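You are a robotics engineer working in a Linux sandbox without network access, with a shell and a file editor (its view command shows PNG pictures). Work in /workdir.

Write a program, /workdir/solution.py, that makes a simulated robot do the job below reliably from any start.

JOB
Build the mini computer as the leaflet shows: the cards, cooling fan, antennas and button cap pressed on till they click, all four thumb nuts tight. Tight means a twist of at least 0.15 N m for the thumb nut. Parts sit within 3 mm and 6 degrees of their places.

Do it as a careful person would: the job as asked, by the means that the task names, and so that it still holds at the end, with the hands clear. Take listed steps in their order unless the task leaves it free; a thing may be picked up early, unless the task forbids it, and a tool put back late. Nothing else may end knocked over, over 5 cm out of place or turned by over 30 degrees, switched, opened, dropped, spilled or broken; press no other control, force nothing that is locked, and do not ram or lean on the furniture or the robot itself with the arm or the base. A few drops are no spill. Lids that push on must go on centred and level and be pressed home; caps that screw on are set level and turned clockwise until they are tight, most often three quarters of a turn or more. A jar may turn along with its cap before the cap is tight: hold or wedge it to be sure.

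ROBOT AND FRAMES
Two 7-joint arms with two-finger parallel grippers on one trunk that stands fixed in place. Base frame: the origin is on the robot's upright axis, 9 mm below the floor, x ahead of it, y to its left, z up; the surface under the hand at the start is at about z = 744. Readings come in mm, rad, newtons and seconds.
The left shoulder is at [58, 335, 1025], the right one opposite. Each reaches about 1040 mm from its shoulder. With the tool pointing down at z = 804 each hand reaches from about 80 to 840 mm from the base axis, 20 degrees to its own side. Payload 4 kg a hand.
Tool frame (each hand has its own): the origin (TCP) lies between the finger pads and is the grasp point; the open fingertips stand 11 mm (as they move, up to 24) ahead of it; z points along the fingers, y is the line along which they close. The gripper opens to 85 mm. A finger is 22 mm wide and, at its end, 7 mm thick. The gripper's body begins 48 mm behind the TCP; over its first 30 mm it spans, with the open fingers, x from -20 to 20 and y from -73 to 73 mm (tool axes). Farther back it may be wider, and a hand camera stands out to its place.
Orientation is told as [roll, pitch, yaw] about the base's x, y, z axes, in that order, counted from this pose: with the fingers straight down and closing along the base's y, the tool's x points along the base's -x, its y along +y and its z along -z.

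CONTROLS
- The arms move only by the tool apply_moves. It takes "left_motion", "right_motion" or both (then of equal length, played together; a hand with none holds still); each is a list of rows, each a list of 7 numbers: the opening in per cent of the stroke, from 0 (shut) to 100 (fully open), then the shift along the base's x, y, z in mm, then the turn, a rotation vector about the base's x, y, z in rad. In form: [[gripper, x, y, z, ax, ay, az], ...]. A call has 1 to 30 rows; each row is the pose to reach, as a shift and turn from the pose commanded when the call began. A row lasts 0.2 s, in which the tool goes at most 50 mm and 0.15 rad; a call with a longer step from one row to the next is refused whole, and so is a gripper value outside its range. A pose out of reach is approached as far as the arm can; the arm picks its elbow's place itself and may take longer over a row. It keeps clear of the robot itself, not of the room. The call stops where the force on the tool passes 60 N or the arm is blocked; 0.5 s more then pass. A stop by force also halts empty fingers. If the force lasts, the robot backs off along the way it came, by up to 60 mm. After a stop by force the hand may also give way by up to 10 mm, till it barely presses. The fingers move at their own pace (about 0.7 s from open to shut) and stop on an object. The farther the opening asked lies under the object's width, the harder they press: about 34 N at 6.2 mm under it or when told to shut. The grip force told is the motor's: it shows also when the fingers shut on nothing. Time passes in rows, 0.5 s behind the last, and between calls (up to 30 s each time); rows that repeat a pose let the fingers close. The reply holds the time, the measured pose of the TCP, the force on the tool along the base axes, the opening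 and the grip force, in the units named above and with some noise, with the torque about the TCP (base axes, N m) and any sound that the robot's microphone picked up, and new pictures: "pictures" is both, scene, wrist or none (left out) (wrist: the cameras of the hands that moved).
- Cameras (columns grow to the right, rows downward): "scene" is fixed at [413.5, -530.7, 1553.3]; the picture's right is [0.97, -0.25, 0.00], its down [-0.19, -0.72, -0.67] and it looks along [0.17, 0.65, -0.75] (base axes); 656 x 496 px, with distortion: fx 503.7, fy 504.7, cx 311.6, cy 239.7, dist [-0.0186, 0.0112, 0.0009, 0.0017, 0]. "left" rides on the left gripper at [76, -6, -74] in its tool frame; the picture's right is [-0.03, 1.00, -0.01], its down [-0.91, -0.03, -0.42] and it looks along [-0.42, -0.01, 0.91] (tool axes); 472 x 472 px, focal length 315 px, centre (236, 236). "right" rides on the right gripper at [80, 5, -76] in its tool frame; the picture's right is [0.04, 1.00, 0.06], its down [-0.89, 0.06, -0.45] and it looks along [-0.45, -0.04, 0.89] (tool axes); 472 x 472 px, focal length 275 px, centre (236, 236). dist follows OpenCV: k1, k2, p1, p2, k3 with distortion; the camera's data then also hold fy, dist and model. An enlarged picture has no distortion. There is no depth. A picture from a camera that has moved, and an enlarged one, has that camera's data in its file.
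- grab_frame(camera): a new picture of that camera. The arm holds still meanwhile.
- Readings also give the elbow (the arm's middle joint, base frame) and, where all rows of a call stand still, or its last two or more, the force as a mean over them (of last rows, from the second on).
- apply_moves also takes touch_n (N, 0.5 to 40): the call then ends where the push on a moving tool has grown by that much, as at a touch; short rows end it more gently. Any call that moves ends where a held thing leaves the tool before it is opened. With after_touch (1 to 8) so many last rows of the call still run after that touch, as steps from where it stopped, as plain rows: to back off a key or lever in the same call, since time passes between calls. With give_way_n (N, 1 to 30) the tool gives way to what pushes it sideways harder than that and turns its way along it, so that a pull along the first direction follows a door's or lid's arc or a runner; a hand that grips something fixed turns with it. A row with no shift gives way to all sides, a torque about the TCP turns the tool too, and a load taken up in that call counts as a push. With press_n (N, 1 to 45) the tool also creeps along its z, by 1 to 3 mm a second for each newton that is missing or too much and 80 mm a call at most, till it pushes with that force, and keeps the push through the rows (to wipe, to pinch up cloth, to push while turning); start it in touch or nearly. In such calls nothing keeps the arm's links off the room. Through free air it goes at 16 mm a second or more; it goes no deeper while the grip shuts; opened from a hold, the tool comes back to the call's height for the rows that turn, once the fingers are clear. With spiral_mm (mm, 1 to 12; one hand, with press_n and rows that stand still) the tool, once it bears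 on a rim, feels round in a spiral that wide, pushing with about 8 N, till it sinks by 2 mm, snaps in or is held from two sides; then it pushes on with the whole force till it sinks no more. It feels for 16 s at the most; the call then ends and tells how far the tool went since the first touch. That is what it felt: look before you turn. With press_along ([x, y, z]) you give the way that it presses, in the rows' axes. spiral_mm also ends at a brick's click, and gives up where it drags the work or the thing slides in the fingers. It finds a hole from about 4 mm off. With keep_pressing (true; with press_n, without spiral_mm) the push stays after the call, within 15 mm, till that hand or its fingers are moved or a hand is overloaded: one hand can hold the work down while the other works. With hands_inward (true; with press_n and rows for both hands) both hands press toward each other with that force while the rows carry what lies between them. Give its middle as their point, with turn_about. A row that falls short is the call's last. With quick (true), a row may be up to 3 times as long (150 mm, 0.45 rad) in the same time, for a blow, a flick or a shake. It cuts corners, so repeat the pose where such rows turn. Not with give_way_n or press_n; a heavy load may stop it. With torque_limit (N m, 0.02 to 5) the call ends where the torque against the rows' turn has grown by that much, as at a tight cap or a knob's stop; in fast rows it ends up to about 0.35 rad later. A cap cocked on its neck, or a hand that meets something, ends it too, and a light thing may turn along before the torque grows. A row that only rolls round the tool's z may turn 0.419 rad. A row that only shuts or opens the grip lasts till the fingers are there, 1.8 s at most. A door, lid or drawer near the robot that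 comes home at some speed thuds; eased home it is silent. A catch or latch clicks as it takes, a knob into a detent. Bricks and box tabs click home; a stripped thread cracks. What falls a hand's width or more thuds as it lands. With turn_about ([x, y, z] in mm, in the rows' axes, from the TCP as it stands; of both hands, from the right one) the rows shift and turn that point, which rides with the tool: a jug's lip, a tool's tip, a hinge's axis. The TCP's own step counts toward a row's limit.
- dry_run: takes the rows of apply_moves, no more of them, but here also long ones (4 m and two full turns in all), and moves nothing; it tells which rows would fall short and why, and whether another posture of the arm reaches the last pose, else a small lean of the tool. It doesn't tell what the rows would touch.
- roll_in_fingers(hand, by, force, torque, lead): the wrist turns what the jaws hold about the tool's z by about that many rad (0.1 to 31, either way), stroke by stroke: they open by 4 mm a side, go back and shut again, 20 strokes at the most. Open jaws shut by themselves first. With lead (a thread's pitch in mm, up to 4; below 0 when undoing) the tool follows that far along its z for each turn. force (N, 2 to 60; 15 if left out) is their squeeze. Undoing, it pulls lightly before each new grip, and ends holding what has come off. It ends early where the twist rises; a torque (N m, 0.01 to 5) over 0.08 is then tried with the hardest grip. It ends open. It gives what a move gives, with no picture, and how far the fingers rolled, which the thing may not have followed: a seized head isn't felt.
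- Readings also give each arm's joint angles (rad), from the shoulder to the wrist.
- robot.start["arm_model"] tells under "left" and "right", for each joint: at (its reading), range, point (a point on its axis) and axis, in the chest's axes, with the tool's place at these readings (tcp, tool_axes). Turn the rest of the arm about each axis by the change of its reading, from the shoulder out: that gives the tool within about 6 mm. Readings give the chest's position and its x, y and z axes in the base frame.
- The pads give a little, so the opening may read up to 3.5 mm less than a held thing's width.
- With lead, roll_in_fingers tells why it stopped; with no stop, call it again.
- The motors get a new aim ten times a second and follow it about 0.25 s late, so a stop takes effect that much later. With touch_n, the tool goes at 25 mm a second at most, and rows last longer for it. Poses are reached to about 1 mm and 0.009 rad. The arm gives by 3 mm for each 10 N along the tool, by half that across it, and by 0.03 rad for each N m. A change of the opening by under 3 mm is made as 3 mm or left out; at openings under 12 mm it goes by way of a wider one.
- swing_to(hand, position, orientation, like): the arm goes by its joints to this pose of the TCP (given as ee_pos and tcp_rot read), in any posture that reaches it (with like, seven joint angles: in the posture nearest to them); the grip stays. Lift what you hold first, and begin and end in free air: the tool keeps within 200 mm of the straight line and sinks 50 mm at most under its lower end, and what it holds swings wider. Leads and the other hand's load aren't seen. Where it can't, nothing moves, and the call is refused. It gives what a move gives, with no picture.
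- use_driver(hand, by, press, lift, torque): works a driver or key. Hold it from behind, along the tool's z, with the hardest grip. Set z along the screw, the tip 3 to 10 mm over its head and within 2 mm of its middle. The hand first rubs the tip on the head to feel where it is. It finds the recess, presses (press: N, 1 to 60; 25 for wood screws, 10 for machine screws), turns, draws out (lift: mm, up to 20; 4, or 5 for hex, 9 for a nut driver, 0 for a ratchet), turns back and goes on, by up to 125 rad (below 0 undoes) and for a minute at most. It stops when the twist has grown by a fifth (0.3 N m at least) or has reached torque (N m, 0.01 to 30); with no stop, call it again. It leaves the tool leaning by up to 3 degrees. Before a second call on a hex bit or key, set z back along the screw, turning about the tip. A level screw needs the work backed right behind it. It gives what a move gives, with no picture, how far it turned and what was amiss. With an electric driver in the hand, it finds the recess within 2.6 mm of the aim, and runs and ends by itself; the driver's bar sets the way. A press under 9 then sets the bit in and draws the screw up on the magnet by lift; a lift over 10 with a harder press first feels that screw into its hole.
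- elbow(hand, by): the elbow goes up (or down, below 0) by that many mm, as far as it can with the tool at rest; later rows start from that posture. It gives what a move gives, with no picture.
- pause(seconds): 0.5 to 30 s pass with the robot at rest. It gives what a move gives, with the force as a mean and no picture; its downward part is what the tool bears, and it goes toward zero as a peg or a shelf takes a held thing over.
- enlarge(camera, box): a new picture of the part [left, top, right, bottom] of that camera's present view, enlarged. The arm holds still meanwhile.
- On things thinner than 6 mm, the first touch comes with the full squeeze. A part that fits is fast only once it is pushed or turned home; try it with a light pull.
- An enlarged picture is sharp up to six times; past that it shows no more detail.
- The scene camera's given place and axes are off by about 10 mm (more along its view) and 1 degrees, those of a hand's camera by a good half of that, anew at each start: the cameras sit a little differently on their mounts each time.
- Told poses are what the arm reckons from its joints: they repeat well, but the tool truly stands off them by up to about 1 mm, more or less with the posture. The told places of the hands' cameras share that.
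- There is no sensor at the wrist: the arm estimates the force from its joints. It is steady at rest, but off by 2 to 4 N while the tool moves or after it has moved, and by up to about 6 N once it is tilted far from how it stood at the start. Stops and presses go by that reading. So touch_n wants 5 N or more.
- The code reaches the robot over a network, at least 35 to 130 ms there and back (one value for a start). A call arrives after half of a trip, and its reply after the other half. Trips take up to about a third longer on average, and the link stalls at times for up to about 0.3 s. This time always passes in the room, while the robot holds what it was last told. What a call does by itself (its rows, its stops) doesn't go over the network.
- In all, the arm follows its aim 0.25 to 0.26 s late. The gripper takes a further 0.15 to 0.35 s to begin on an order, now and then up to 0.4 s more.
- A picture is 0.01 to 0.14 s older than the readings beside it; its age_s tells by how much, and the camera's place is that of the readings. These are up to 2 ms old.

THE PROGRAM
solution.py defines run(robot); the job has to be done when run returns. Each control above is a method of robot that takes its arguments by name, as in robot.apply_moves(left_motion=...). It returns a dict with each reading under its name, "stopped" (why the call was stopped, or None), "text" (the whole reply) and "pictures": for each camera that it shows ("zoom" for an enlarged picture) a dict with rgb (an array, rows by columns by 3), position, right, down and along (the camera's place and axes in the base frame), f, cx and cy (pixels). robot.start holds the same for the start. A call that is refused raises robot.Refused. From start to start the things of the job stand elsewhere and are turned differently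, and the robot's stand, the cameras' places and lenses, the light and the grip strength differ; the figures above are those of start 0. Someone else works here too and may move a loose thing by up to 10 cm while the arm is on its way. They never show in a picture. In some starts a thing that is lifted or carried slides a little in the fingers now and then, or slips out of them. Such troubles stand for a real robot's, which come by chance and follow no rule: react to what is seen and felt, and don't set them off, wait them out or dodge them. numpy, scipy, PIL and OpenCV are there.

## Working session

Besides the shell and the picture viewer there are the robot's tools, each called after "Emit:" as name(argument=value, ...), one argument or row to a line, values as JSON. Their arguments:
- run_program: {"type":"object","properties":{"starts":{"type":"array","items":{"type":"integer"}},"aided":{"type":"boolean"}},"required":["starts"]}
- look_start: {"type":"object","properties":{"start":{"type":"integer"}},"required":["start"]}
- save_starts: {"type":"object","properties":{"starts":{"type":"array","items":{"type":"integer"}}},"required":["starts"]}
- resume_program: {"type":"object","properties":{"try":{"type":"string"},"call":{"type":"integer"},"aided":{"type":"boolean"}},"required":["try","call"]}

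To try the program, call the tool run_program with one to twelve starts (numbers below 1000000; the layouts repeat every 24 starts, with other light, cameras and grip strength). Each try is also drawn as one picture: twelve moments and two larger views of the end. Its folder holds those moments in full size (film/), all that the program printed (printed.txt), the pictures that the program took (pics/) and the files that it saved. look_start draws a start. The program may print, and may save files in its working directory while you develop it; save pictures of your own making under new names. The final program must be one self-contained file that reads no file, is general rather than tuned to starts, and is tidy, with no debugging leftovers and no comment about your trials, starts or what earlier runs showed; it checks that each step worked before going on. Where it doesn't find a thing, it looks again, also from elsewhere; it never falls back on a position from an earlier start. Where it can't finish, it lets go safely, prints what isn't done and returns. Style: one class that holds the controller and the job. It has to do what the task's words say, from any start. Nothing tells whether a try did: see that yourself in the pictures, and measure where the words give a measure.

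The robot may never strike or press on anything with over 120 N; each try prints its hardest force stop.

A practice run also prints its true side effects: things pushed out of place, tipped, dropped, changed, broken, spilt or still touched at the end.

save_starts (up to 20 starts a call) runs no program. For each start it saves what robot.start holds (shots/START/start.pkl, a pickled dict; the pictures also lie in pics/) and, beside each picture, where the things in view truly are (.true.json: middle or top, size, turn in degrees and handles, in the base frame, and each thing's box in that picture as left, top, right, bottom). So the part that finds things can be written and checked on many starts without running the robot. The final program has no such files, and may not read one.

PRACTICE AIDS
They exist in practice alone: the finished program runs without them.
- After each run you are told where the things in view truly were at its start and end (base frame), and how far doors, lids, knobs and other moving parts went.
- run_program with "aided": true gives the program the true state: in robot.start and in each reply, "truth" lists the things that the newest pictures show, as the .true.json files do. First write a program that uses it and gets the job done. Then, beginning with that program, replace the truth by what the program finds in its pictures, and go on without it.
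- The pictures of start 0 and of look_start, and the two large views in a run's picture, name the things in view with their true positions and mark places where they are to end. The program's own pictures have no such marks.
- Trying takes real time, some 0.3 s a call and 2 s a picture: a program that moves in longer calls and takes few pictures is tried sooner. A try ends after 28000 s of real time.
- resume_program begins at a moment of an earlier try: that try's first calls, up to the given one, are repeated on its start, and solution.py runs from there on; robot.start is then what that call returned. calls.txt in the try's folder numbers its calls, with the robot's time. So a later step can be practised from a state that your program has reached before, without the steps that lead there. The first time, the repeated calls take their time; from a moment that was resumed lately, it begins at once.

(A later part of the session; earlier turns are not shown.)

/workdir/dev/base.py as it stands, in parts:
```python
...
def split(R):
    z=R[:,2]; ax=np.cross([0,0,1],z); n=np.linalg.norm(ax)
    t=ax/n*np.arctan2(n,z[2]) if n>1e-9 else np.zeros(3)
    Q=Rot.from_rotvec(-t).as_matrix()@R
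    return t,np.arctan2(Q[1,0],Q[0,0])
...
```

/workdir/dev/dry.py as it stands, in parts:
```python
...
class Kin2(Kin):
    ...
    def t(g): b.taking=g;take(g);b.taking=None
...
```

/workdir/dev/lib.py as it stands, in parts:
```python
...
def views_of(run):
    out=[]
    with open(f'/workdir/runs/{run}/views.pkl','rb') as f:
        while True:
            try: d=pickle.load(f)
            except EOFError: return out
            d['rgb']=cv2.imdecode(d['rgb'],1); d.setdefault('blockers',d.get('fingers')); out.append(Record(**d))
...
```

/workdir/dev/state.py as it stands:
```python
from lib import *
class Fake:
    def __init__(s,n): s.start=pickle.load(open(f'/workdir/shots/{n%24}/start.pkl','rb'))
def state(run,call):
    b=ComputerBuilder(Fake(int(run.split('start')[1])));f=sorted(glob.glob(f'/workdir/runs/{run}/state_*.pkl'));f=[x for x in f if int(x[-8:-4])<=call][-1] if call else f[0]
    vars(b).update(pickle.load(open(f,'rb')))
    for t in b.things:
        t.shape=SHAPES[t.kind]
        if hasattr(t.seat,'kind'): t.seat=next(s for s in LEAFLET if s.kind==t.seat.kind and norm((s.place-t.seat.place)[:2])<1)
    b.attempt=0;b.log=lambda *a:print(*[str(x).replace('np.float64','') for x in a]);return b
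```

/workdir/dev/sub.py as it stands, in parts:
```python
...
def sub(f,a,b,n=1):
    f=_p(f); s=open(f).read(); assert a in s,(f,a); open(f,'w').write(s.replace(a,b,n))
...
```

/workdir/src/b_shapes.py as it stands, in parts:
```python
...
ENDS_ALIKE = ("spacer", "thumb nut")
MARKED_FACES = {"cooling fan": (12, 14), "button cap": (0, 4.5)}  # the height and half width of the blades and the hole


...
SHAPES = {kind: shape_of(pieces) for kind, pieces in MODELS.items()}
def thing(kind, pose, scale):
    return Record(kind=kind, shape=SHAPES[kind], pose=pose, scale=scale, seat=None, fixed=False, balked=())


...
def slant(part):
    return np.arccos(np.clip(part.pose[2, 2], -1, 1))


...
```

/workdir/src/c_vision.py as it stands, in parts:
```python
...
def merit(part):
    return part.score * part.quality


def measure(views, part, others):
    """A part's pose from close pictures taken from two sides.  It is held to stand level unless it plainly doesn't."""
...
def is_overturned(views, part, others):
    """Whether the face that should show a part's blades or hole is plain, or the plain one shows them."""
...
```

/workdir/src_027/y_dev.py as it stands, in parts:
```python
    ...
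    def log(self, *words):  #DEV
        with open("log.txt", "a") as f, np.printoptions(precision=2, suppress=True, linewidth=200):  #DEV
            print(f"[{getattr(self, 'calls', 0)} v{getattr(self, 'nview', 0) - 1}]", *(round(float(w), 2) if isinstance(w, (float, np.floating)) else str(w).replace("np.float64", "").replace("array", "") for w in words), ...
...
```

```bash
cd /workdir && cat src/c_vision.py
```

```text
# ---------------------------------------------------------------- fitting models to pictures

def project(view, points):
    """Array columns and rows of points in a picture, and their depths."""
    local = (points - view.pose[:3, 3]) @ view.pose[:3, :3]
    depth = np.maximum(local[..., 2], 1.0)
    return local[..., :2] * (view.f / depth)[..., None] + view.centre - 0.5, depth


def in_picture(view, pixels, margin=3):
    return ((pixels > margin) & (pixels < np.array(view.rgb.shape[1::-1]) - 1 - margin)).all(-1)


def crossings(part, points, eye):
    """For each point and each piece of the part: does the piece lie between the point and the eye?"""
    back = inv(part.pose)
    local = at(back, points) / part.scale
    ray = (at(back, eye) / part.scale - local + 1e-9)[:, None]
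    start, half = local[:, None] - part.shape.centres, part.shape.halves
    a, b = (-half - start) / ray, (half - start) / ray
    enter, leave = np.maximum(np.minimum(a, b).max(2), 0), np.minimum(np.maximum(a, b).min(2), 1)
    nearest = np.clip(-dot(start[..., :2], ray[..., :2]) / dot(ray[..., :2], ray[..., :2]), enter, leave)
    beside = norm(start[..., :2] + nearest[..., None] * ray[..., :2], axis=2) > half[:, 0]
    return (enter < leave) & ~(beside & part.shape.rounds)


def hidden(view, points, others):
    eye = view.pose[:3, 3]
    covered = np.zeros(len(points), bool)
    rays = unit(points - eye)
    for other in others:
        near = norm(np.cross(rays, middle(other) - eye), axis=1) < radius(other)
        if near.any():
            covered[near] |= crossings(other, points[near], eye).any(1)
    return covered


def outline(view, part, others=(), margin=3):
    """The part's edges that the picture should show: places, directions, outward normals, paints."""
    edges, axes, eye = part.shape.edges, part.pose[:3, :3].T, view.pose[:3, 3]
    points = spot(part, edges[:, :3])
    along, a, b, sort = edges[:, 3:6] @ axes, edges[:, 6:9] @ axes, edges[:, 9:12] @ axes, edges[:, 12]
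    sight = unit(eye - points)
    out = unit(np.cross(along, sight))
    out[dot(out, np.where(sort[:, None] == MARKING, b, a + b)) < 0] *= -1
    points = points + out * edges[:, 13:14] * part.scale
    seen = np.select([sort == CORNER, sort == MARKING], [dot(a, sight) * dot(b, sight) < 0, dot(a, sight) > 0.25], True)
    seen &= (abs(dot(along, sight)) < 0.97) & in_picture(view, project(view, points)[0], margin)
    index = np.flatnonzero(seen)
    beside = points[index] + 0.3 * (out[index] + sight[index])
    own = crossings(part, beside, eye) & (np.arange(len(part.shape.centres)) != edges[index, 15:16])
    index = index[~own.any(1) & ~hidden(view, beside + sight[index], others)]
    return Record(points=points[index], along=along[index], out=out[index], paint=edges[index, 14].astype(int),
                  pixel=project(view, points[index])[1] / view.f)


def blocked(view):
    """A coarse mask of where the fingers, and what they hold, are in the way."""
    if "mask" not in view.cache:
        rows, columns = np.mgrid[2:view.rgb.shape[0]:4, 2:view.rgb.shape[1]:4]
        rays = np.c_[(np.c_[columns.ravel(), rows.ravel()] - view.centre) / view.f, np.ones(rows.size)]
        view.cache["mask"] = hidden(view, at(view.pose, 500 * rays), view.blockers).reshape(rows.shape)
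    return view.cache["mask"]


def without(view, known):
    """A copy of a picture that has a mask for each paint over the edges of the known things, for searches to pass by."""
    edge = joined([outline(view, part, [other for other in known if other is not part]) for part in known])
    dashes = (project(view, edge.points[:, None] + edge.along[:, None] * [[-5], [5]])[0] // 4).astype(np.int32)
    return posed(view, view.pose, cache={
        paint: cv2.polylines(blocked(view).astype(np.uint8), dashes[edge.paint == paint], False, 1, 3)
        for paint in set(edge.paint)})


def slopes(view, paint, shrink):
    """Directions in which a paint fades, in the picture shrunk by a factor; weak ones are shorter than 1."""
    if (paint, shrink) not in view.cache:
        rows, columns = (side // shrink for side in view.rgb.shape[:2])
        small, mask = (cv2.resize(image.astype(np.float32), (columns, rows), interpolation=cv2.INTER_AREA)
                       for image in (view.rgb[:rows * shrink, :columns * shrink], view.cache.get(paint, blocked(view))))
        level = np.log(cv2.GaussianBlur(small, (0, 0), 0.8) + 10) @ MIXES[paint]
        slope = 1e-6 - np.dstack([cv2.Sobel(level, -1, 1, 0), cv2.Sobel(level, -1, 0, 1)]) / 8
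        slope *= (mask < 0.3)[..., None] / (norm(slope, axis=2, keepdims=True) + 0.04)
        view.cache[paint, shrink] = np.pad(slope, ((1, 1), (1, 1), (0, 0)))
    return view.cache[paint, shrink]


def likeness(views, part, shifts, step, others=()):
    """How well the part's outline matches the pictures at each of the shifts, from 0 to 1."""
    total, count, most = np.zeros(len(shifts)), np.zeros(len(shifts)), 16
    for view in views:
        pixel, depth = project(view, middle(part))
        slack = abs(shifts).max() + radius(part)
        if depth < 40 or not in_picture(view, pixel, -slack * view.f / depth):
            continue
        edge = outline(view, part, others, margin=-np.inf)
        shrink = int(np.clip(round(step * view.f / depth), 1, 24))
        keep = np.arange(0, len(edge.points), 1 + len(edge.points) // 160)
        most = max(most, len(keep))
        for paint in np.unique(edge.paint[keep]):
            some = keep[edge.paint[keep] == paint]
            points, field = edge.points[some], slopes(view, paint, shrink)
            normals = unit((edge.out[some] @ view.pose[:3, :3])[:, :2]).astype(np.float32)
            local = ((points - view.pose[:3, 3]) @ view.pose[:3, :3]).astype(np.float32).T[:, :, None] \
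                + (shifts @ view.pose[:3, :3]).astype(np.float32).T[:, None]
            zoom = float(view.f / shrink) / np.maximum(local[2], 1)
            column, row = (np.clip(local[k] * zoom + float(view.centre[k] / shrink + 1), 0, field.shape[1 - k] - 1)
                           .astype(np.int32) for k in (0, 1))
            slope = field.reshape(-1, 2).take(row * field.shape[1] + column, axis=0)
            match = slope[..., 0] * normals[:, :1] + slope[..., 1] * normals[:, 1:]
            total += (match ** 2 if paint == STEEL else np.maximum(match, 0) ** 2).sum(0)
            count += (match != 0).sum(0)
    return total / np.maximum(count, 0.7 * most)


def matches(views, part, reach, step, swing=0.0, others=(), axes=np.eye(3), count=1):
    """The best separate matches among shifts along the first two axes and turns about the third."""
    shifts = np.array(list(product(steps(reach, step), repeat=2))) @ axes[:2]
    poses = [moved(part.pose, twist=angle * axes[2], about=middle(part))
             for angle in steps(swing, 1.5 * step / radius(part))]
    scores = np.array([likeness(views, posed(part, pose), shifts, step, others) for pose in poses])
    found = []
    for _ in range(count):
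        angle, shift = np.unravel_index(scores.argmax(), scores.shape)
        found.append(posed(part, moved(poses[angle], shifts[shift]), score=scores.max()))
        scores[:, norm(shifts - shifts[shift], axis=1) < 5 * step] = 0
    return found


def search(views, part, reach, step, swing=0.0, others=(), axes=np.eye(3)):
    """The best match near the part's pose, narrowed down to about a millimetre."""
    while True:
        part = matches(views, part, reach, step, swing, others, axes)[0]
        if step < 1.6:
            return part
        reach, step, swing = 1.3 * step, step / 2.5, min(swing, 2 * step / radius(part))


def edge_offsets(view, part, reach, others):
    """Adds to the outline where the picture has edges near it (mm outward) and how much each looks the part."""
    edge = outline(view, part, [*view.blockers, *others], margin=6)
    if not len(edge.points):
        edge.offsets = edge.weights = np.zeros((0, 4))
        return edge
    pitch = np.maximum(0.8 * edge.pixel, reach / 16)[:, None]
    across = (pitch * np.arange(-19, 20))[:, :, None, None] * edge.out[:, None, None]
    along = (pitch * np.arange(-2, 3) * 1.2)[:, None, :, None] * edge.along[:, None, None]
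    pixels = project(view, edge.points[:, None, None] + across + along)[0].reshape(len(pitch), -1, 2)
    colours = cv2.remap(view.rgb, pixels.astype(np.float32), None, cv2.INTER_LINEAR, borderMode=cv2.BORDER_REPLICATE)
    colours = colours.reshape(len(pitch), 39, 5, 3).mean(2)
    slope = norm(colours[:, 2:] - colours[:, :-2], axis=2)
    before, here, after = slope[:, :-2], slope[:, 1:-1], slope[:, 2:]
    logs = np.log(colours + 10)
    fall = logs[:, :-4] - logs[:, 4:]
    contrast = np.where(edge.paint[:, None] == STEEL, abs(fall).mean(2), dot(fall, MIXES[edge.paint][:, None]))
    offsets = pitch * (np.arange(-17, 18) + 0.5 * (after - before) / np.maximum(2 * here - before - after, 1e-6))
    peak = (here >= before) & (here > after) & (here > 3) & (abs(offsets) < np.maximum(reach, 3 * pitch))
    weights = peak * np.clip((contrast - 0.04) / (abs(contrast) + 0.15), 0, 1)
    best = np.argsort(-weights, axis=1)[:, :4]
    edge.weights = np.take_along_axis(weights, best, 1)
    edge.offsets = np.where(edge.weights > 0, np.take_along_axis(offsets, best, 1), 1e3)
    return edge


def joined(edges):
    return Record(**{key: np.concatenate([vars(edge)[key] for edge in edges]) for key in vars(edges[0])})


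def solve(edge, jacobian, reach, freedom, so_far):
    """The change of parameters that lays the outline on the picture's edges; freedom is their prior spread."""
    noise = 0.08 + 0.35 * edge.pixel
    prior = 1 / np.maximum(freedom, 1e-7) ** 2
    change = np.zeros(len(freedom))
    for width in reach * 0.6 * 0.72 ** np.arange(9):
        misses = edge.offsets - (jacobian @ change)[:, None]
        belief = edge.weights * np.exp(-0.5 * (misses / np.maximum(width, 1.5 * noise)[:, None]) ** 2)
        belief /= belief.sum(1, keepdims=True) + 0.1
        trust = 0.15 / noise ** 2
        normal = (jacobian.T * (trust * belief.sum(1))) @ jacobian + np.diag(prior)
        pull = jacobian.T @ (trust * dot(belief, misses)) - prior * (so_far + change)
        change += np.linalg.solve(normal, pull)
    misses = edge.offsets - (jacobian @ change)[:, None]
    edge.found = ((abs(misses) < 0.15 + 2 * noise[:, None]) & (edge.weights > 0.12)).any(1)
    edge.miss = np.take_along_axis(misses, abs(misses).argmin(1)[:, None], 1)[:, 0]  #DEV
    edge.normal = normal  #DEV
    return change


def fit(views, part, freedom, reach=3.0, others=(), axes=np.eye(3)):
    """Refines a part's pose.  freedom: how far it may shift along and turn about the axes.

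    The result's quality is the share of its outline that the pictures confirm."""
    freedom, so_far = np.asarray(freedom, float), np.zeros(6)
    for width in (reach, max(reach / 2.5, 1.0), 0.8):
        edge = joined([edge_offsets(view, part, width, others) for view in views])
        lever = np.cross(edge.points - middle(part), edge.out)
        change = solve(edge, np.c_[edge.out @ axes.T, lever @ axes.T], width, freedom, so_far)
        so_far += change
        part = posed(part, moved(part.pose, change[:3] @ axes, change[3:] @ axes, middle(part)))
    part.quality = edge.found.sum() / max(len(edge.found), 14)
    part.edge = edge  #DEV
    return part


def at_best_depth(views, part, depths, others=()):
    """The part, shifted toward the first picture's camera by the distance at which all pictures agree best."""
    shifts = np.outer(depths, unit(views[0].pose[:3, 3] - middle(part)))
    scores = likeness(views, part, shifts, depths[1] - depths[0], others)
    return posed(part, moved(part.pose, shifts[scores.argmax()]), score=scores.max())


def merit(part):
    return part.score * part.quality


def measure(views, part, others):
    """A part's pose from close pictures taken from two sides.  It is held to stand level unless it plainly doesn't."""
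    swing = 0.08 * (part.kind in FOLDS or slant(part) > 0.3)
    starts = [search(views, part, 6, 1.5, swing, others),
              at_best_depth(views, search(views[:1], part, 9, 1.5, swing, others), steps(12, 1.0), others)]
    free = fit(views, max(starts, key=lambda start: start.score), (3, 3, 3, .06, .06, swing), 2.5, others)
    level = posed(free, moved(free.pose, twist=turn_between(free.pose[:3, 2], Z), about=middle(free)))
    level = fit(views, level, (3, 3, 3, 0, 0, swing), 1.5, others)
    measure.info = (slant(free) * 57.3, free.quality, level.quality)  #DEV
    return level if slant(free) < 0.2 and level.quality > free.quality - 0.08 else free


def is_overturned(views, part, others):
    """Whether the face that should show a part's blades or hole is plain, or the plain one shows them."""
    if part.kind not in MARKED_FACES:
        return False
    (height, half), votes = MARKED_FACES[part.kind], 0
    for view, (pose, sign) in product(views, ((part.pose, -1), (overturned(part), 1))):
        face = spot(posed(part, pose), list(product(steps(half, 1), steps(half, 1), [height])))
        pixels, depths = project(view, face)
        if unit(face.mean(0) - middle(part)) @ unit(view.pose[:3, 3] - middle(part)) > 0.4 \
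                and in_picture(view, pixels).all() and not hidden(view, face, [*view.blockers, *others]).any():
            shrink = 1 + int(0.6 * view.f / depths.mean())
            columns, rows = (pixels // shrink + 1).astype(int).T
            edginess = (slopes(view, STEEL, shrink)[rows, columns] ** 2).sum(1).mean()
            is_overturned.info = [*getattr(is_overturned, "info", [])[-2:], round(float(sign * edginess), 2)]  #DEV
            votes += sign * (edginess - 0.14)
    return votes > 0


def sighting(view, part):
    """A plate as one picture shows it, whatever the error of the camera's mount."""
    if not in_picture(view, project(view, middle(part))[0], 20):
        return posed(part, part.pose, score=0.0, quality=0.0)
    sight = view.pose[:3, 3] - middle(part)
    starts = [matches([view], posed(part, moved(part.pose, share * sight)), 30, 5, 0.1)[0] for share in steps(0.12, 0.04)]
    start = at_best_depth([view], search([view], max(starts, key=lambda start: start.score), 5, 2.5, 0.04), steps(12, 2))
    return fit([view], start, (8, 8, 30, .02, .02, .05), 5)


def fit_freely(views, part, step, tilt, others=()):
    """Fits a part that may lie at any slant up to tilt, starting from a pose that is right to about a step."""
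    slants = [moved(part.pose, twist=(a, b, 0), about=middle(part)) for a, b in product(steps(tilt, 0.25), repeat=2)]
    part = max((matches(views, posed(part, pose), step, step / 2, step / radius(part), others)[0] for pose in slants),
               key=lambda found: found.score * (1 - 0.1 * norm(turn_of(found.pose @ inv(part.pose)))))
    for reach in (step, step / 2):
        part = fit(views, part, (3, 3, 4, .15, .15, .1), reach, others)
    part.score = likeness(views, part, np.zeros((1, 3)), 1.0, others)[0] * plainness(views, part, others)
    return part


def plainness(views, part, others):
    """1 if at least half of a part's outline is in plain view, and less if the other things hide more of it."""
    shown, whole = (sum(len(outline(view, part, hiding).points) for view in views) for hiding in (others, ()))
    return min(1, 2 * shown / (whole + 1))


def doubt(view, part, others, points):
    """How uncertain, in mm, a fit to this picture would leave the level position of points on the part."""
    edge = outline(view, part, [*view.blockers, *others], margin=8)
    rows = np.c_[edge.out[:, :2], np.cross(edge.points - middle(part), edge.out)[:, 2]] / edge.pixel[:, None]
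    covariance = inv(rows.T @ rows + np.diag([0.01, 0.01, 100]))
    levers = [np.c_[np.eye(2), np.cross(Z, point - middle(part))[:2]] for point in points]
    return max(np.trace(lever @ covariance @ lever.T) for lever in levers) ** 0.5


def adjust(views, parts, corrections):
    """Finds the errors of the cameras' mounts, the level that the parts lie on, their poses and their common scale.

    Returns how many sightings agree with the result, for the camera that has fewer of them."""
    sightings = []
    for view, (number, part) in product(views, enumerate(parts)):
        seen = sighting(view, part)
        if seen.quality > 0.55:
            edge = edge_offsets(view, seen, 0.8, ())
            edge.offsets += dot(edge.points - view.pose[:3, 3], edge.out)[:, None]
            sightings.append((view, number, edge, at(inv(seen.pose), edge.points) / seen.scale,
                              edge.out @ view.pose[:3, :3]))
    if not sightings:
        return 0
    freedom = np.array([6, 6, 8, .012, .012, .012] * 2 + [20, 0.05] + [30, 30, 0.1] * len(parts))
    for reach in (40, 15, 5, 3):
        edges, rows = [], []
        for view, number, edge, model, sides in sightings:
            camera, part = view.told @ corrections[view.hand], parts[number]
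            local, out = at(inv(camera), spot(part, model)), sides @ camera[:3, :3].T
            lever = spot(part, model) - part.pose[:3, 3]
            edges.append(Record(offsets=edge.offsets - dot(local, sides)[:, None], weights=edge.weights,
                                pixel=edge.pixel + 0.6))
            rows.append(np.zeros((len(model), len(freedom))))
            first = 6 * list(corrections).index(view.hand)
            rows[-1][:, first:first + 6] = -np.c_[sides, np.cross(local, sides)]
            rows[-1][:, 12:14] = np.c_[out[:, 2], dot(lever, out)]
            rows[-1][:, 14 + 3 * number:17 + 3 * number] = np.c_[out[:, :2], np.cross(lever, out)[:, 2]]
        so_far = np.zeros(len(freedom))
        so_far[:12] = np.ravel([(c[:3, 3], turn_of(c)) for c in corrections.values()])
        edge = joined(edges)
        change = solve(edge, np.concatenate(rows), reach, freedom, so_far)
        for hand, error in zip(corrections, change[:12].reshape(2, 6)):
            corrections[hand] = corrections[hand] @ frame(error[:3], turn(error[3:]))
        for part, (x, y, yaw) in zip(parts, change[14:].reshape(-1, 3)):
            part.pose, part.scale = moved(part.pose, (x, y, change[12]), yaw * Z), part.scale * (1 + change[13])
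    for view in views:
        view.pose = view.told @ corrections[view.hand]
    adjust.info = (len(sightings), round(float(np.median(abs(edge.miss))), 2), round(float(edge.found.mean()), 2))  #DEV
    shares = [found.mean() for found in np.split(edge.found, np.cumsum([len(row) for row in rows[:-1]]))]
    return min(sum(share > 0.7 for share, (view, *_) in zip(shares, sightings) if view.hand == hand) for hand in corrections)
```

```bash
cd /workdir/dev && cat t3.py t_hunt.py m_dev.py m_resume.py resume.sh slips.sh build.sh lg.sh | cut -c1-260
```

```text
# fallen flat parts in many attitudes: can the planner get them to the seat? (kinematic)
from dry import *
from multiprocessing import Pool
lib.search=lambda v,p,*a,**k:p
def work(a):
    run,kind,seed=a;rng=np.random.default_rng(seed)
    f=[l for l in open(f'/workdir/runs/{run}/log.txt') if '===== '+kind in l][0];call=int(f[1:].split()[0])
    b=dry(run,call,());b.done=0;out=[];b.log=lambda *a:out.append(a[0][:4]+(':'+str(a[1])[:30] if a[0]=='TROUBLE' else f'{a[2]}' if a[0]=='plan' else '')) if a[0] in('aside','hand over','TROUBLE','rake','plan') else 0
    p=[t for t in b.all(kind) if not t.seat][0];step=[s for s in LEAFLET if s.kind==kind][0];b.lost=[]
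    b.things=[t for t in b.things if t is p or t.kind!=kind]
    while 1:
        ax=turn(rng.uniform(0,7)*Z)@turn((PI if kind=='processor' else rng.choice([PI/2,-PI/2,PI/2,-PI/2,PI]))*Y);p.pose=frame((rng.uniform(420,800),rng.uniform(-450,400),0),ax)
        p.pose[2,3]=b.table_z-part_balls(p)[:,2].min()
        if b.on_table(p.pose[:3,3],40) and clearance(part_balls(p),b.beside(p))>3:break
    pos=p.pose[:3,3].round();t0=time.time();ok=0
    b.lose=lambda p:0
    for i in range(4):
        try: b.fetch(step);ok=1;break
        except RuntimeError as e: b.log('TROUBLE',e);b.recover()
    return f'{"ok" if ok else "FAIL"} {run[9:]} {kind[:4]} {seed} {pos[:2]} {time.time()-t0:.0f}s '+' '.join(out)
J=[(f'025_start{s}',k,100*s+i) for s in (0,2,11,13) for k in sys.argv[1].split(',') for i in range(3,int(sys.argv[2]))]
for s in Pool(2).imap(work,J): print(s)
# replays the find_fallen calls of runs
from state import *
from multiprocessing import Pool
def jobs(run):
    V=views_of(run);last=-1
    for l in open(f'/workdir/runs/{run}/log.txt'):
        m=re.match(r'\[(\d+) v(\d+)\] (.*)',l);n=int(m[2]);k=[k for k in STOCK if m[3].startswith(k+' [')]
        if k and re.search(sys.argv[1],f'{k[0]} {n}'): yield run,int(m[1]),k[0],V[last+1:n+1] if n>last else V[n-2:n+1],n
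        if 'gone' not in l and 'tight' not in l and 'apply' not in l and 'short' not in l: last=n
def work(j):
    run,call,kind,vs,n=j;b=state(run,call);b.log=lambda *a:0;b.things=[thing(*t) for t in vs[-1].things];t0=time.time()
    close=abs(vs[0].f-b.focal[vs[0].hand])>1
    A=0;B=0
    for v in vs:
        d=unit(v.pose[:3,:3]@np.r_[(np.array([236,236 if close else 236-.15*v.f])-v.centre)/v.f,1]);P=np.eye(3)-np.outer(d,d);A=A+P;B=B+P@v.pose[:3,3]
    pt=np.linalg.solve(A+1e-4*np.outer(Z,Z),B+1e-4*Z*b.table_z)
    if close: F=b.find_fallen(kind,vs,[pt],25,steps(PI,PI/8))
    else:
        reach=16*np.clip(radius(thing(kind,None,b.scale))/9,3,10);F=b.find_fallen(kind,vs,tiles(b.table if len(vs)>4 else thing('surroundings',frame(pt),1.),1.9*reach),reach,steps(PI,PI if kind=='processor' else PI/2))
    T=[t for v in vs for t in v.truth or [] if t['name']==kind]
    s=f"{run[9:]} v{n} {kind[:6]} {'C' if close else 'W'}{len(vs)} {time.time()-t0:.0f}s "
    G=[]
    for p in F:
        if all(apart(p,q)>6 and (norm(middle(p)-middle(q))>3 or abs(slant(p)-slant(q))>.2) for q in G): G.append(p)
    for p in G[:3]:
        t=min(T,key=lambda t:norm(middle(p)-t['centre'])) if T else None
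        s+=f"| {merit(p):.2f} t{slant(p)*57.3:.0f}"+(f"/{t['tilt']:.0f} e{norm(middle(p)-t['centre']):.0f} " if t else ' ')
    return s
J=[j for r in sys.argv[2:] for j in jobs(r)]
for s in Pool(2).imap(work,J): print(s)

def devmode(b,pos):
    C=ComputerBuilder;mode=[m for p,m in MODES if norm(np.array(pos)-p)<2 or len(MODES)==1]
    if not mode: return
    early,mid,late,flags=mode[0];rng=np.random.default_rng(int(pos[0]*10)+SEED);count={};skip=[]
    ch,mv,ca,ti,ls,ins,td=C.check_hold,C.move,C.call,C.tighten,C.look_at_seat,C.insist,C.to_do
    def drop(hand,todo):
        g=b.held[hand];todo.remove(g.part.kind);count['last']=b.done;b.log('DROP',g.part.kind,b.tool(hand)[:3,3])
        b.opening[hand]=g.width+14;t=b.tool(hand);d=rng.normal(0,1,3)*(1,1,0)
        b.follow(hand,[pulled_in(b.shoulder[hand],moved(t,i*(3*unit(d)+2*Z))) for i in range(1,9)]);b.grip(hand,0)
    def due(hand,todo):
        g=b.held[hand];return g and g.tries and g.part.kind in todo and count.get('last')!=getattr(b,'done',None)
    def check(self,hand):
        g=b.held[hand];g.checks=getattr(g,'checks',0)+1;todo=early if g.checks==1 else late
        if due(hand,todo): drop(hand,todo)
        ch(b,hand)
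    def move(self,hand,*goals,pace=45.):
        if due(hand,mid) and getattr(b.held[hand],'checks',0)==1:
            w=b.way(hand,goals,pace);b.follow(hand,w[:int(len(w)*rng.uniform(.2,.7))+1]);drop(hand,mid);raise RuntimeError('dropped')
        mv(b,hand,*goals,pace=pace)
    def call(self,control,**a):
        if control=='roll_in_fingers': return {**ca(b,control,**{**a,'by':1.0}),'stopped':'torque asked'}
        return ca(b,control,**a)
    def look(self,part):
        if part.kind=='thumb nut': part.pose=moved(part.pose,6.6*Z)
        return ls(b,part)
    def insist(self,action,*a):
        try: return ins(b,action,*a)
        except RuntimeError:
            if not a or a[0].kind in (*PLATES,'heat sink'): raise
            b.log('GIVE UP',a[0].kind);print('GIVE UP',a[0].kind);skip.append(a[0]);b.recover()
            if b.holder(): b.put_aside(b.holder())
    C.check_hold,C.move,C.insist=check,move,insist
    C.to_do=lambda self:[s for s in td(b) if not any(s is k for k in skip)]
    if 'full' not in flags: C.call,C.look_at_seat=call,look
def run(robot):
    b=ComputerBuilder.__new__(ComputerBuilder); b.robot=robot; b.reading=robot.start; b.restore(STATE); b.resumed=1
    for t in b.things+[g.part for g in b.held.values() if g]+b.lost:
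        t.shape=SHAPES[t.kind]
        if hasattr(t.seat,'kind'): t.seat=next(s for s in LEAFLET if s.kind==t.seat.kind and norm((s.place-t.seat.place)[:2])<1)
    b.build()
#!/bin/bash
# resume.sh RUN CALL main.py
cd /workdir
python3 - $1 $2 > /tmp/state.py <<'P'
import sys,base64,zlib
print("\nSTATE=%r"%base64.b64encode(zlib.compress(open(f'runs/{sys.argv[1]}/state_{int(sys.argv[2]):04d}.pkl','rb').read())).decode())
P
cat /tmp/state.py ${3:-dev/m_resume.py} > /tmp/main.py; dev/build.sh /tmp/main.py
#!/bin/bash
# slips.sh "{start:'early,mid,late[,full]'}" [seed]
cd /workdir; python3 - "$1" ${2:-0} > /tmp/modes.py <<'P'
import sys,pickle
K=dict(m='memory stick',s='storage card',n='network card',p='processor',h='heat sink',f='cooling fan',r='spacer',u='thumb nut',a='antenna',c='button cap',b='main board',t='top plate')
def mode(v):
    v=(v.split(',')+['']*4)[:4];return [[K[c] for c in w] for w in v[:3]]+[v[3]]
print('\nSEED=',sys.argv[2],'\nMODES=',[(list(map(float,pickle.load(open(f'shots/{s}/start.pkl','rb'))['left_ee_pos'])),mode(v)) for s,v in eval(sys.argv[1]).items()])
P
cat /tmp/modes.py dev/m_dev.py dev/m_slips.py > /tmp/main.py; dev/build.sh /tmp/main.py
#!/bin/bash
# build.sh main.py [final]
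cd /workdir
if [ "$2" = final ]; then cat src/[a-x]_*.py $1 | grep -v '#DEV' > solution.py; else cat src/[a-y]_*.py $1 > solution.py; fi
python3 -c "import ast;ast.parse(open('/workdir/solution.py').read())"; wc -l solution.py
#!/bin/bash
# lg.sh RUN from to [width] : terse log
awk -v a=$2 -v b=$3 '{n=substr($1,2)+0; if(n>=a&&n<=b)print}' /workdir/runs/$1/log.txt | sed 's/hardest press of base, trunk or arm so far: [0-9]* N\( | \)\?//' | sed 's/stops so far: [0-9]*\(, the hardest at [0-9]* N\)\?\( | \)\?//' | grep -v '] [a-z_]* $\|ap
```

```bash
cd /workdir/dev && (timeout 250 python3 -u dry.py 025_start0 025_start14 2>&1 | cut -c1-170 | tail -25) & cd /workdir/dev && cat > t_over.py <<'E'
# is_overturned on all recorded close-ups of fan and cap
from state import *
import os
for run in sorted(os.listdir('/workdir/runs')):
    if run<'020' or not os.path.exists(f'/workdir/runs/{run}/views.pkl'): continue
    L=[re.match(r'\[(\d+) v(\d+)\] look (cooling fan|button cap)',l) for l in open(f'/workdir/runs/{run}/log.txt')];L=[m for m in L if m]
    if not L: continue
    V=views_of(run);s=run+' '
    for m in L:
        n=int(m[2]);vs=V[n-1:n+1];T=[thing(*t) for t in vs[-1].things if t[0] in SHAPES];p=[t for t in T if t.kind==m[3]]
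        if not p: continue
        p=p[0];o=[t for t in T if t is not p];seen=measure(vs,p,o)
        if merit(seen)<.15: continue
        is_overturned.info=[];r=is_overturned(vs,seen,o);tr=[t['tilt'] for t in vs[-1].truth or [] if t['name']==m[3]]
        s+=f"| {m[3][-3:]} {slant(seen)*57.3:.0f}/{tr[0] if tr else '?'} {is_overturned.info} {'FLIP' if r else ''}"
    print(s,flush=True)
E
timeout 560 python3 -u t_over.py 2>&1 | cut -c1-330 | head -70; wait
```

```text
020_start10 | fan 0/0 [-0.31] | cap 0/? [0.16] FLIP
020_start11 | fan 0/0 [-0.28] | cap 0/? [0.04, 0.09] 
020_start16 | fan 0/0 [-0.27] | cap 0/? [0.11, 0.1] 
020_start19 | fan 0/0 [-0.28] | cap 0/? [0.09] 
020_start20 | fan 0/0 [-0.29] 
020_start4 | fan 0/0 [-0.28] 
020_start5 | fan 0/0 [-0.29] 
020_start9 | fan 0/0 [-0.3] 
023_start4 | fan 0/0 [-0.28, -0.32] 
023_start5 | fan 0/0 [-0.31, -0.32] | fan 0/0 [-0.33, -0.31] | cap 0/? [0.11, 0.13] 
025_start0 | fan 0/0 [-0.29, -0.31] | cap 0/? [0.1, 0.06] 
025_start11 | fan 0/0 [-0.27, -0.31] | cap 0/? [0.05, 0.09] 
025_start12 | fan 0/0 [-0.25, -0.31] | fan 0/0 [-0.28, -0.3] | cap 0/? [0.1, 0.03] 
025_start13 | fan 0/0 [-0.29, -0.3] | cap 0/? [0.08, 0.03] 
025_start14 | fan 0/0 [-0.25, -0.27] | cap 0/? [0.07, 0.06] 
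025_start15 | fan 0/0 [-0.3, -0.28] | fan 0/0 [-0.31, -0.26] | cap 0/? [0.05, 0.07] 
025_start2 | fan 0/0 [-0.3, -0.27] | cap 0/? [0.13, 0.07] | cap 95/? [] | cap 90/? [0.46, 0.47] FLIP| cap 179/? [-0.62, -0.67] | cap 86/? [0.09, 0.08] | cap 0/? [0.04, 0.07] 
025_start3 | fan 0/0 [-0.31, -0.29] | fan 0/0 [-0.31, -0.29] | fan 0/0 [-0.31, -0.29] | fan 0/0 [-0.31, -0.29] 
025_start6 | fan 0/? [-0.27, -0.28] | fan 0/? [-0.29, -0.29] | cap 0/? [0.07, 0.07] 
025_start8 | fan 0/? [-0.29, -0.25] | cap 0/? [0.09, 0.05] | cap 177/? [-0.59, -0.55] | cap 85/? [0.06, 0.06] | cap 0/? [0.1, 0.07] 
026_start1 | fan 0/0 [-0.26, -0.32] | cap 0/? [0.06, 0.1] 
026_start10 | fan 0/0 [-0.3, -0.31] | cap 0/? [0.13, 0.08] 
026_start17 | fan 0/0 [-0.28, -0.27] | cap 0/? [0.14, 0.06] 
026_start18 | fan 0/0 [-0.29, -0.3] | cap 0/? [0.12, 0.1] 
026_start19 | fan 0/0 [-0.26, -0.29] | cap 0/? [0.1, 0.06] 
026_start21 | fan 0/0 [-0.27, -0.28] | cap 0/? [0.07, 0.04] 
026_start22 | fan 0/0 [-0.25, -0.3] | cap 0/? [0.05, 0.09] 
026_start23 | fan 0/0 [-0.3, -0.3] | cap 0/? [0.08, 0.02] 
026_start7 | fan 0/0 [-0.29, -0.26] | cap 0/? [0.11, 0.03] 
026_start9 | fan 0/0 [-0.29, -0.29] | cap 0/? [0.05, 0.11] 
027_start10 | fan 0/0 [-0.3, -0.31] | cap 0/? [0.13, 0.08] | cap 180/? [-0.7, -0.68] | cap 87/? [0.07, 0.05] | cap 0/? [0.13, 0.09] 
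027_start13 | fan 0/0 [-0.29, -0.29] | cap 0/? [0.08, 0.03] 
027_start14 | fan 0/0 [-0.24, -0.28] | fan 0/180 [-0.09, -0.05] FLIP| fan 0/? [-0.08, -0.04] FLIP| fan 0/? [-0.08, -0.04] FLIP| fan 0/? [-0.08, -0.04] FLIP| fan 0/180 [-0.08, -0.04] FLIP| fan 0/180 [-0.08, -0.04] FLIP| cap 0/? [0.05, 0.05] | cap 0/? [0.1, 0.07] 
027_start16 | fan 0/0 [-0.29, -0.28] | fan 0/0 [-0.29, -0.29] | cap 0/? [0.12, 0.03] 
027_start18 | fan 0/0 [-0.28, -0.3] | cap 0/? [0.12, 0.1] | cap 179/? [] | cap 86/? [0.07, 0.08] | cap 0/? [0.12, 0.07] 
027_start20 | fan 0/0 [-0.27, -0.29] | fan 0/0 [-0.28, -0.29] | cap 0/? [0.12, 0.06] 
027_start22 | fan 0/0 [-0.26, -0.3] | cap 0/? [0.01, 0.08] | cap 0/? [0.56, 0.61] FLIP| cap 0/? [0.56, 0.55] FLIP| cap 0/? [0.57, 0.55] FLIP| cap 0/? [0.56, 0.54] FLIP| cap 0/? [0.56, 0.54] FLIP| cap 0/? [0.56, 0.54] FLIP
027_start3 | fan 0/0 [-0.3, -0.27] | cap 0/? [0.11, 0.04] 
027_start4 | fan 0/0 [-0.29, -0.31] | fan 11/11 [-0.3, -0.3] | cap 0/? [0.12, 0.03] | cap 84/? [0.07, 0.12] | cap 85/? [0.04, 0.04] | cap 0/? [0.1, 0.1] 
027_start5 | fan 0/0 [-0.3, -0.32] | cap 0/? [0.11, 0.13] 
027_start8 | fan 0/0 [-0.28, -0.26] | cap 0/? [0.08, 0.05] 
The computer is built.
025_start0 23.70512104034424
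   base move [-0. -0.  0.] [-0.    0.    0.52] left 0.05
   grasps 161
   aside [489.34 -30.66 731.76] [0.71 0.71 0.  ] 0.79 [-0.56  0.56  0.  ]
   grasps 186
   hand over [460.     0.   879.44] [18.36 18.36]
   grasps 14
The computer is built.
025_start14 35.50709891319275
```

```bash
cd /workdir/dev && cat sub.py && cat > e.py <<'E'
from sub import *
sub('b_shapes','''MARKED_FACES = {"cooling fan": (12, 14), "button cap": (0, 4.5)}  # the height and half width of the blades and the hole
''','''# The faces that show the blades and the hole: their height, half width, and more edginess than a plain face has.
MARKED_FACES = {"cooling fan": (12, 14, 0.16), "button cap": (0, 4.5, 0.32)}
''')
sub('c_vision','(height, half), votes = MARKED','(height, half, plain), votes = MARKED')
sub('c_vision','(edginess - 0.14)','(edginess - plain)')
E
python3 e.py; cd /workdir; python3 - <<'E'
import re,glob
v=[]
for f in sorted(glob.glob('runs/02[4-7]*/log.txt')):
    a=[(float(m[3]),float(m[1]),float(m[2])) for m in re.finditer(r'gripped ([\d.]+) ([\d.]+) ([\d.]+)',open(f).read())]
    if a: v.append((min(a),f.split('/')[1]))
print(sorted(v)[:6])
E
cd dev; (timeout 570 python3 -u t_hunt.py '^(?!.*(stick|card) ([6-9][0-9]|[0-9]{3})$)(?!processor ([6-9][0-9]|[0-9]{3})$)(?!antenna (5[6-9][0-9]|6..)$)' 027_start8 027_start22 027_start10 027_start4 > /tmp/h1.txt 2>&1); wc -l /tmp/h0.txt /tmp/h1.txt
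```

```text
def _p(f): return '/workdir/src/'+f+('' if f.endswith('.py') else '.py')
def sub(f,a,b,n=1):
    f=_p(f); s=open(f).read(); assert a in s,(f,a); open(f,'w').write(s.replace(a,b,n))
def swap(f,start,end,new):
    f=_p(f); s=open(f).read(); a=s.index(start); b=s.index(end,a+1) if end else len(s); open(f,'w').write(s[:a]+new+s[b:])
[((0.0, 17.6, 27.84), '027_start13'), ((0.1, 30.5, 40.74), '027_start8'), ((0.2, 53.9, 63.61), '027_start3'), ((0.3, 30.7, 63.85), '026_start22'), ((23.8, 0.0, 42.19), '026_start7'), ((24.5, 0.0, 47.85), '026_start18')]
  54 /tmp/h0.txt
  30 /tmp/h1.txt
  84 total
```

```bash
cd /workdir; grep -h gripped runs/027_start13/log.txt | head -5 | cut -c1-150; grep -h "gripped 17.6" runs/027_start13/log.txt | cut -c1-150;  grep -h "gripped 30.5" runs/027_start8/log.txt | cut -c1-150; paste -d'\n' <(head -30 /tmp/h0.txt) <(sed 's/^[^|]*/      new          /' /tmp/h1.txt) | cut -c1-120
```

```text
[71 v27] gripped 30.0 29.98 82.6 [-0.43 -0.13 -0.38]
[96 v35] gripped 30.0 29.98 83.0 [ 0.88 -0.55 -0.11]
[124 v44] gripped 48.0 47.8 79.3 [-0.1   0.18  0.7 ]
[149 v51] gripped 30.0 31.56 82.7 [0.16 0.33 0.95]
[177 v60] gripped 29.6 31.56 82.9 [0.73 1.46 2.37]
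[290 v92] gripped 17.6 27.84 0.0 [0.37 0.01 0.7 ]
[726 v242] gripped 30.5 40.74 0.2 [1.74 1.06 4.81]
[911 v286] gripped 30.5 40.74 9.9 [2.98 0.53 5.94]
[1200 v354] gripped 30.5 40.74 0.4 [0.15 2.34 4.99]
[1309 v380] gripped 30.5 40.74 0.1 [1.07 2.67 4.87]
8 v42 proces W3 9s | 0.28 t179/171 e94 | 0.26 t5/171 e97 | 0.15 t9/171 e79 
      new          
8 v45 proces C3 9s | 0.11 t77/171 e94 | 0.10 t1/171 e94 | 0.08 t17/171 e96 
      new          
8 v48 proces C3 9s | 0.25 t104/171 e66 | 0.17 t87/171 e69 | 0.16 t102/171 e68 
      new          
8 v51 proces C3 9s | 0.10 t1/171 e78 | 0.06 t9/171 e58 | 0.03 t107/171 e85 
      new          
8 v54 proces C3 10s | 0.07 t15/171 e17 | 0.07 t21/171 e30 | 0.07 t6/171 e5 
      new          
8 v407 spacer W3 8s | 0.47 t1/0 e1 | 0.18 t79/0 e122 | 0.16 t89/0 e188 
      new          
8 v410 spacer C3 6s | 0.56 t0/0 e0 | 0.35 t0/0 e8 | 0.29 t11/0 e5 
      new          
8 v438 spacer W3 8s | 0.72 t0/0 e0 | 0.25 t89/0 e109 | 0.22 t89/0 e114 
      new          
8 v441 spacer C3 7s | 0.79 t0/0 e0 | 0.44 t9/0 e3 | 0.09 t62/0 e7 
      new          
8 v532 antenn W3 9s | 0.71 t0 | 0.51 t88 | 0.42 t93 
      new          
8 v535 antenn C3 8s | 0.05 t70 | 0.04 t69 
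      new          
8 v538 antenn C3 8s | 0.05 t41 | 0.04 t59 | 0.04 t73 
      new          
8 v541 antenn C3 8s | 0.49 t92 | 0.16 t92 | 0.12 t114 
      new          
8 v555 antenn W3 8s | 0.46 t92 | 0.38 t89 | 0.27 t89 
      new          
8 v558 antenn C3 8s | 0.43 t93 | 0.27 t93 | 0.16 t89 
      new          
22 v46 memory W3 17s | 0.42 t100/102 e1 | 0.19 t76/102 e9 | 0.06 t6/3 e228 
      new          
22 v49 memory C3 13s | 0.56 t103/102 e0 | 0.22 t77/102 e8 | 0.06 t66/3 e12 
      new          
22 v90 heat s W3 9s | 0.58 t6/0 e3 | 0.20 t86/0 e155 | 0.10 t89/0 e161 
      new          
22 v93 heat s C3 5s | 0.59 t1/0 e1 
      new          
22 v158 thumb  W3 4s | 0.58 t6/0 e45 | 0.37 t78/0 e6 | 0.33 t51/0 e45 
      new          
22 v161 thumb  C3 4s | 0.78 t0/0 e45 
      new          
22 v168 thumb  W3 7s | 0.58 t89/90 e1 | 0.19 t34/90 e4 | 0.19 t65/90 e93 
      new          
22 v171 thumb  C3 7s | 0.71 t90/90 e0 | 0.31 t48/90 e1 | 0.21 t32/90 e1 
      new          
22 v216 thumb  W3 7s | 0.64 t89/90 e0 | 0.18 t77/0 e9 | 0.08 t65/0 e42 
      new          
22 v219 thumb  C3 5s | 0.72 t90/90 e1 | 0.16 t36/90 e1 
      new          
22 v241 button W3 2s | 0.68 t177 | 0.65 t3 
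      new          
22 v244 button C3 4s | 0.73 t1 | 0.46 t66 | 0.41 t21 
      new          
22 v274 button W3 7s | 0.66 t180 | 0.63 t2 | 0.28 t8 
      new          
22 v277 button C3 4s | 0.69 t1 | 0.67 t180 | 0.42 t62 
      new          
10 v38 proces W3 9s | 0.35 t1/0 e1 | 0.14 t35/0 e119 | 0.10 t8/0 e157 
      new          
```

```bash
tail -22 /tmp/h1.txt | cut -c1-200; cd /workdir; python3 - <<'E'
import re,glob
v=[]
for f in sorted(glob.glob('runs/02[4-7]*/log.txt')):
    a=[(float(m[3]),float(m[1]),float(m[2])) for m in re.finditer(r'gripped ([\d.]+) ([\d.]+) ([\d.]+)',open(f).read())]
    v+=[(x,f.split('/')[1]) for x in a if abs(x[1]-x[2])<4]
print(sorted(v)[:8])
E
```

```text
                                                                ~~~~~~~~~~~~~^^^^^^^^^^^^^^^^^^^^^^^^^^^^^^^^^^^^^^^^^^^^^^^^^^^^^^^^^^^^^^^^^^^^^^^^^^^^^^^^^^^^^^^^^^^^^^^^^^^^^^^^^^^^^^^^^^^^^^^^^^^
  File "/tmp/all_11400.py", line 1249, in find_fallen
    model, views = thing(kind, np.eye(4), self.scale), [without(view, self.things) for view in views]
                                                        ~~~~~~~^^^^^^^^^^^^^^^^^^^
  File "/tmp/all_11400.py", line 368, in without
    edge = joined([outline(view, part, [other for other in known if other is not part]) for part in known])
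                   ~~~~~~~^^^^^^^^^^^^^^^^^^^^^^^^^^^^^^^^^^^^^^^^^^^^^^^^^^^^^^^^^^^^^
  File "/tmp/all_11400.py", line 341, in outline
    points = spot(part, edges[:, :3])
                        ~~~~~^^^^^^^
IndexError: too many indices for array: array is 1-dimensional, but 2 were indexed
"""

The above exception was the direct cause of the following exception:

Traceback (most recent call last):
  File "/workdir/dev/t_hunt.py", line 30, in <module>
    for s in Pool(2).imap(work,J): print(s)
             ~~~~~~~~~~~~^^^^^^^^
IndexError: too many indices for array: array is 1-dimensional, but 2 were indexed
[((26.4, 17.1, 17.13), '027_start18'), ((26.7, 13.3, 14.47), '027_start16'), ((26.8, 70.6, 70.29), '027_start16'), ((27.0, 61.9, 62.02), '027_start16'), ((28.2, 5.0, 4.96), '027_start16'), ((28.4, 5.0, 4.96), '026_start16'), ((28.4, 5.0, 4.96), '026_start16'), ((28.4, 42.0, 42.1), '027_start18')]
```

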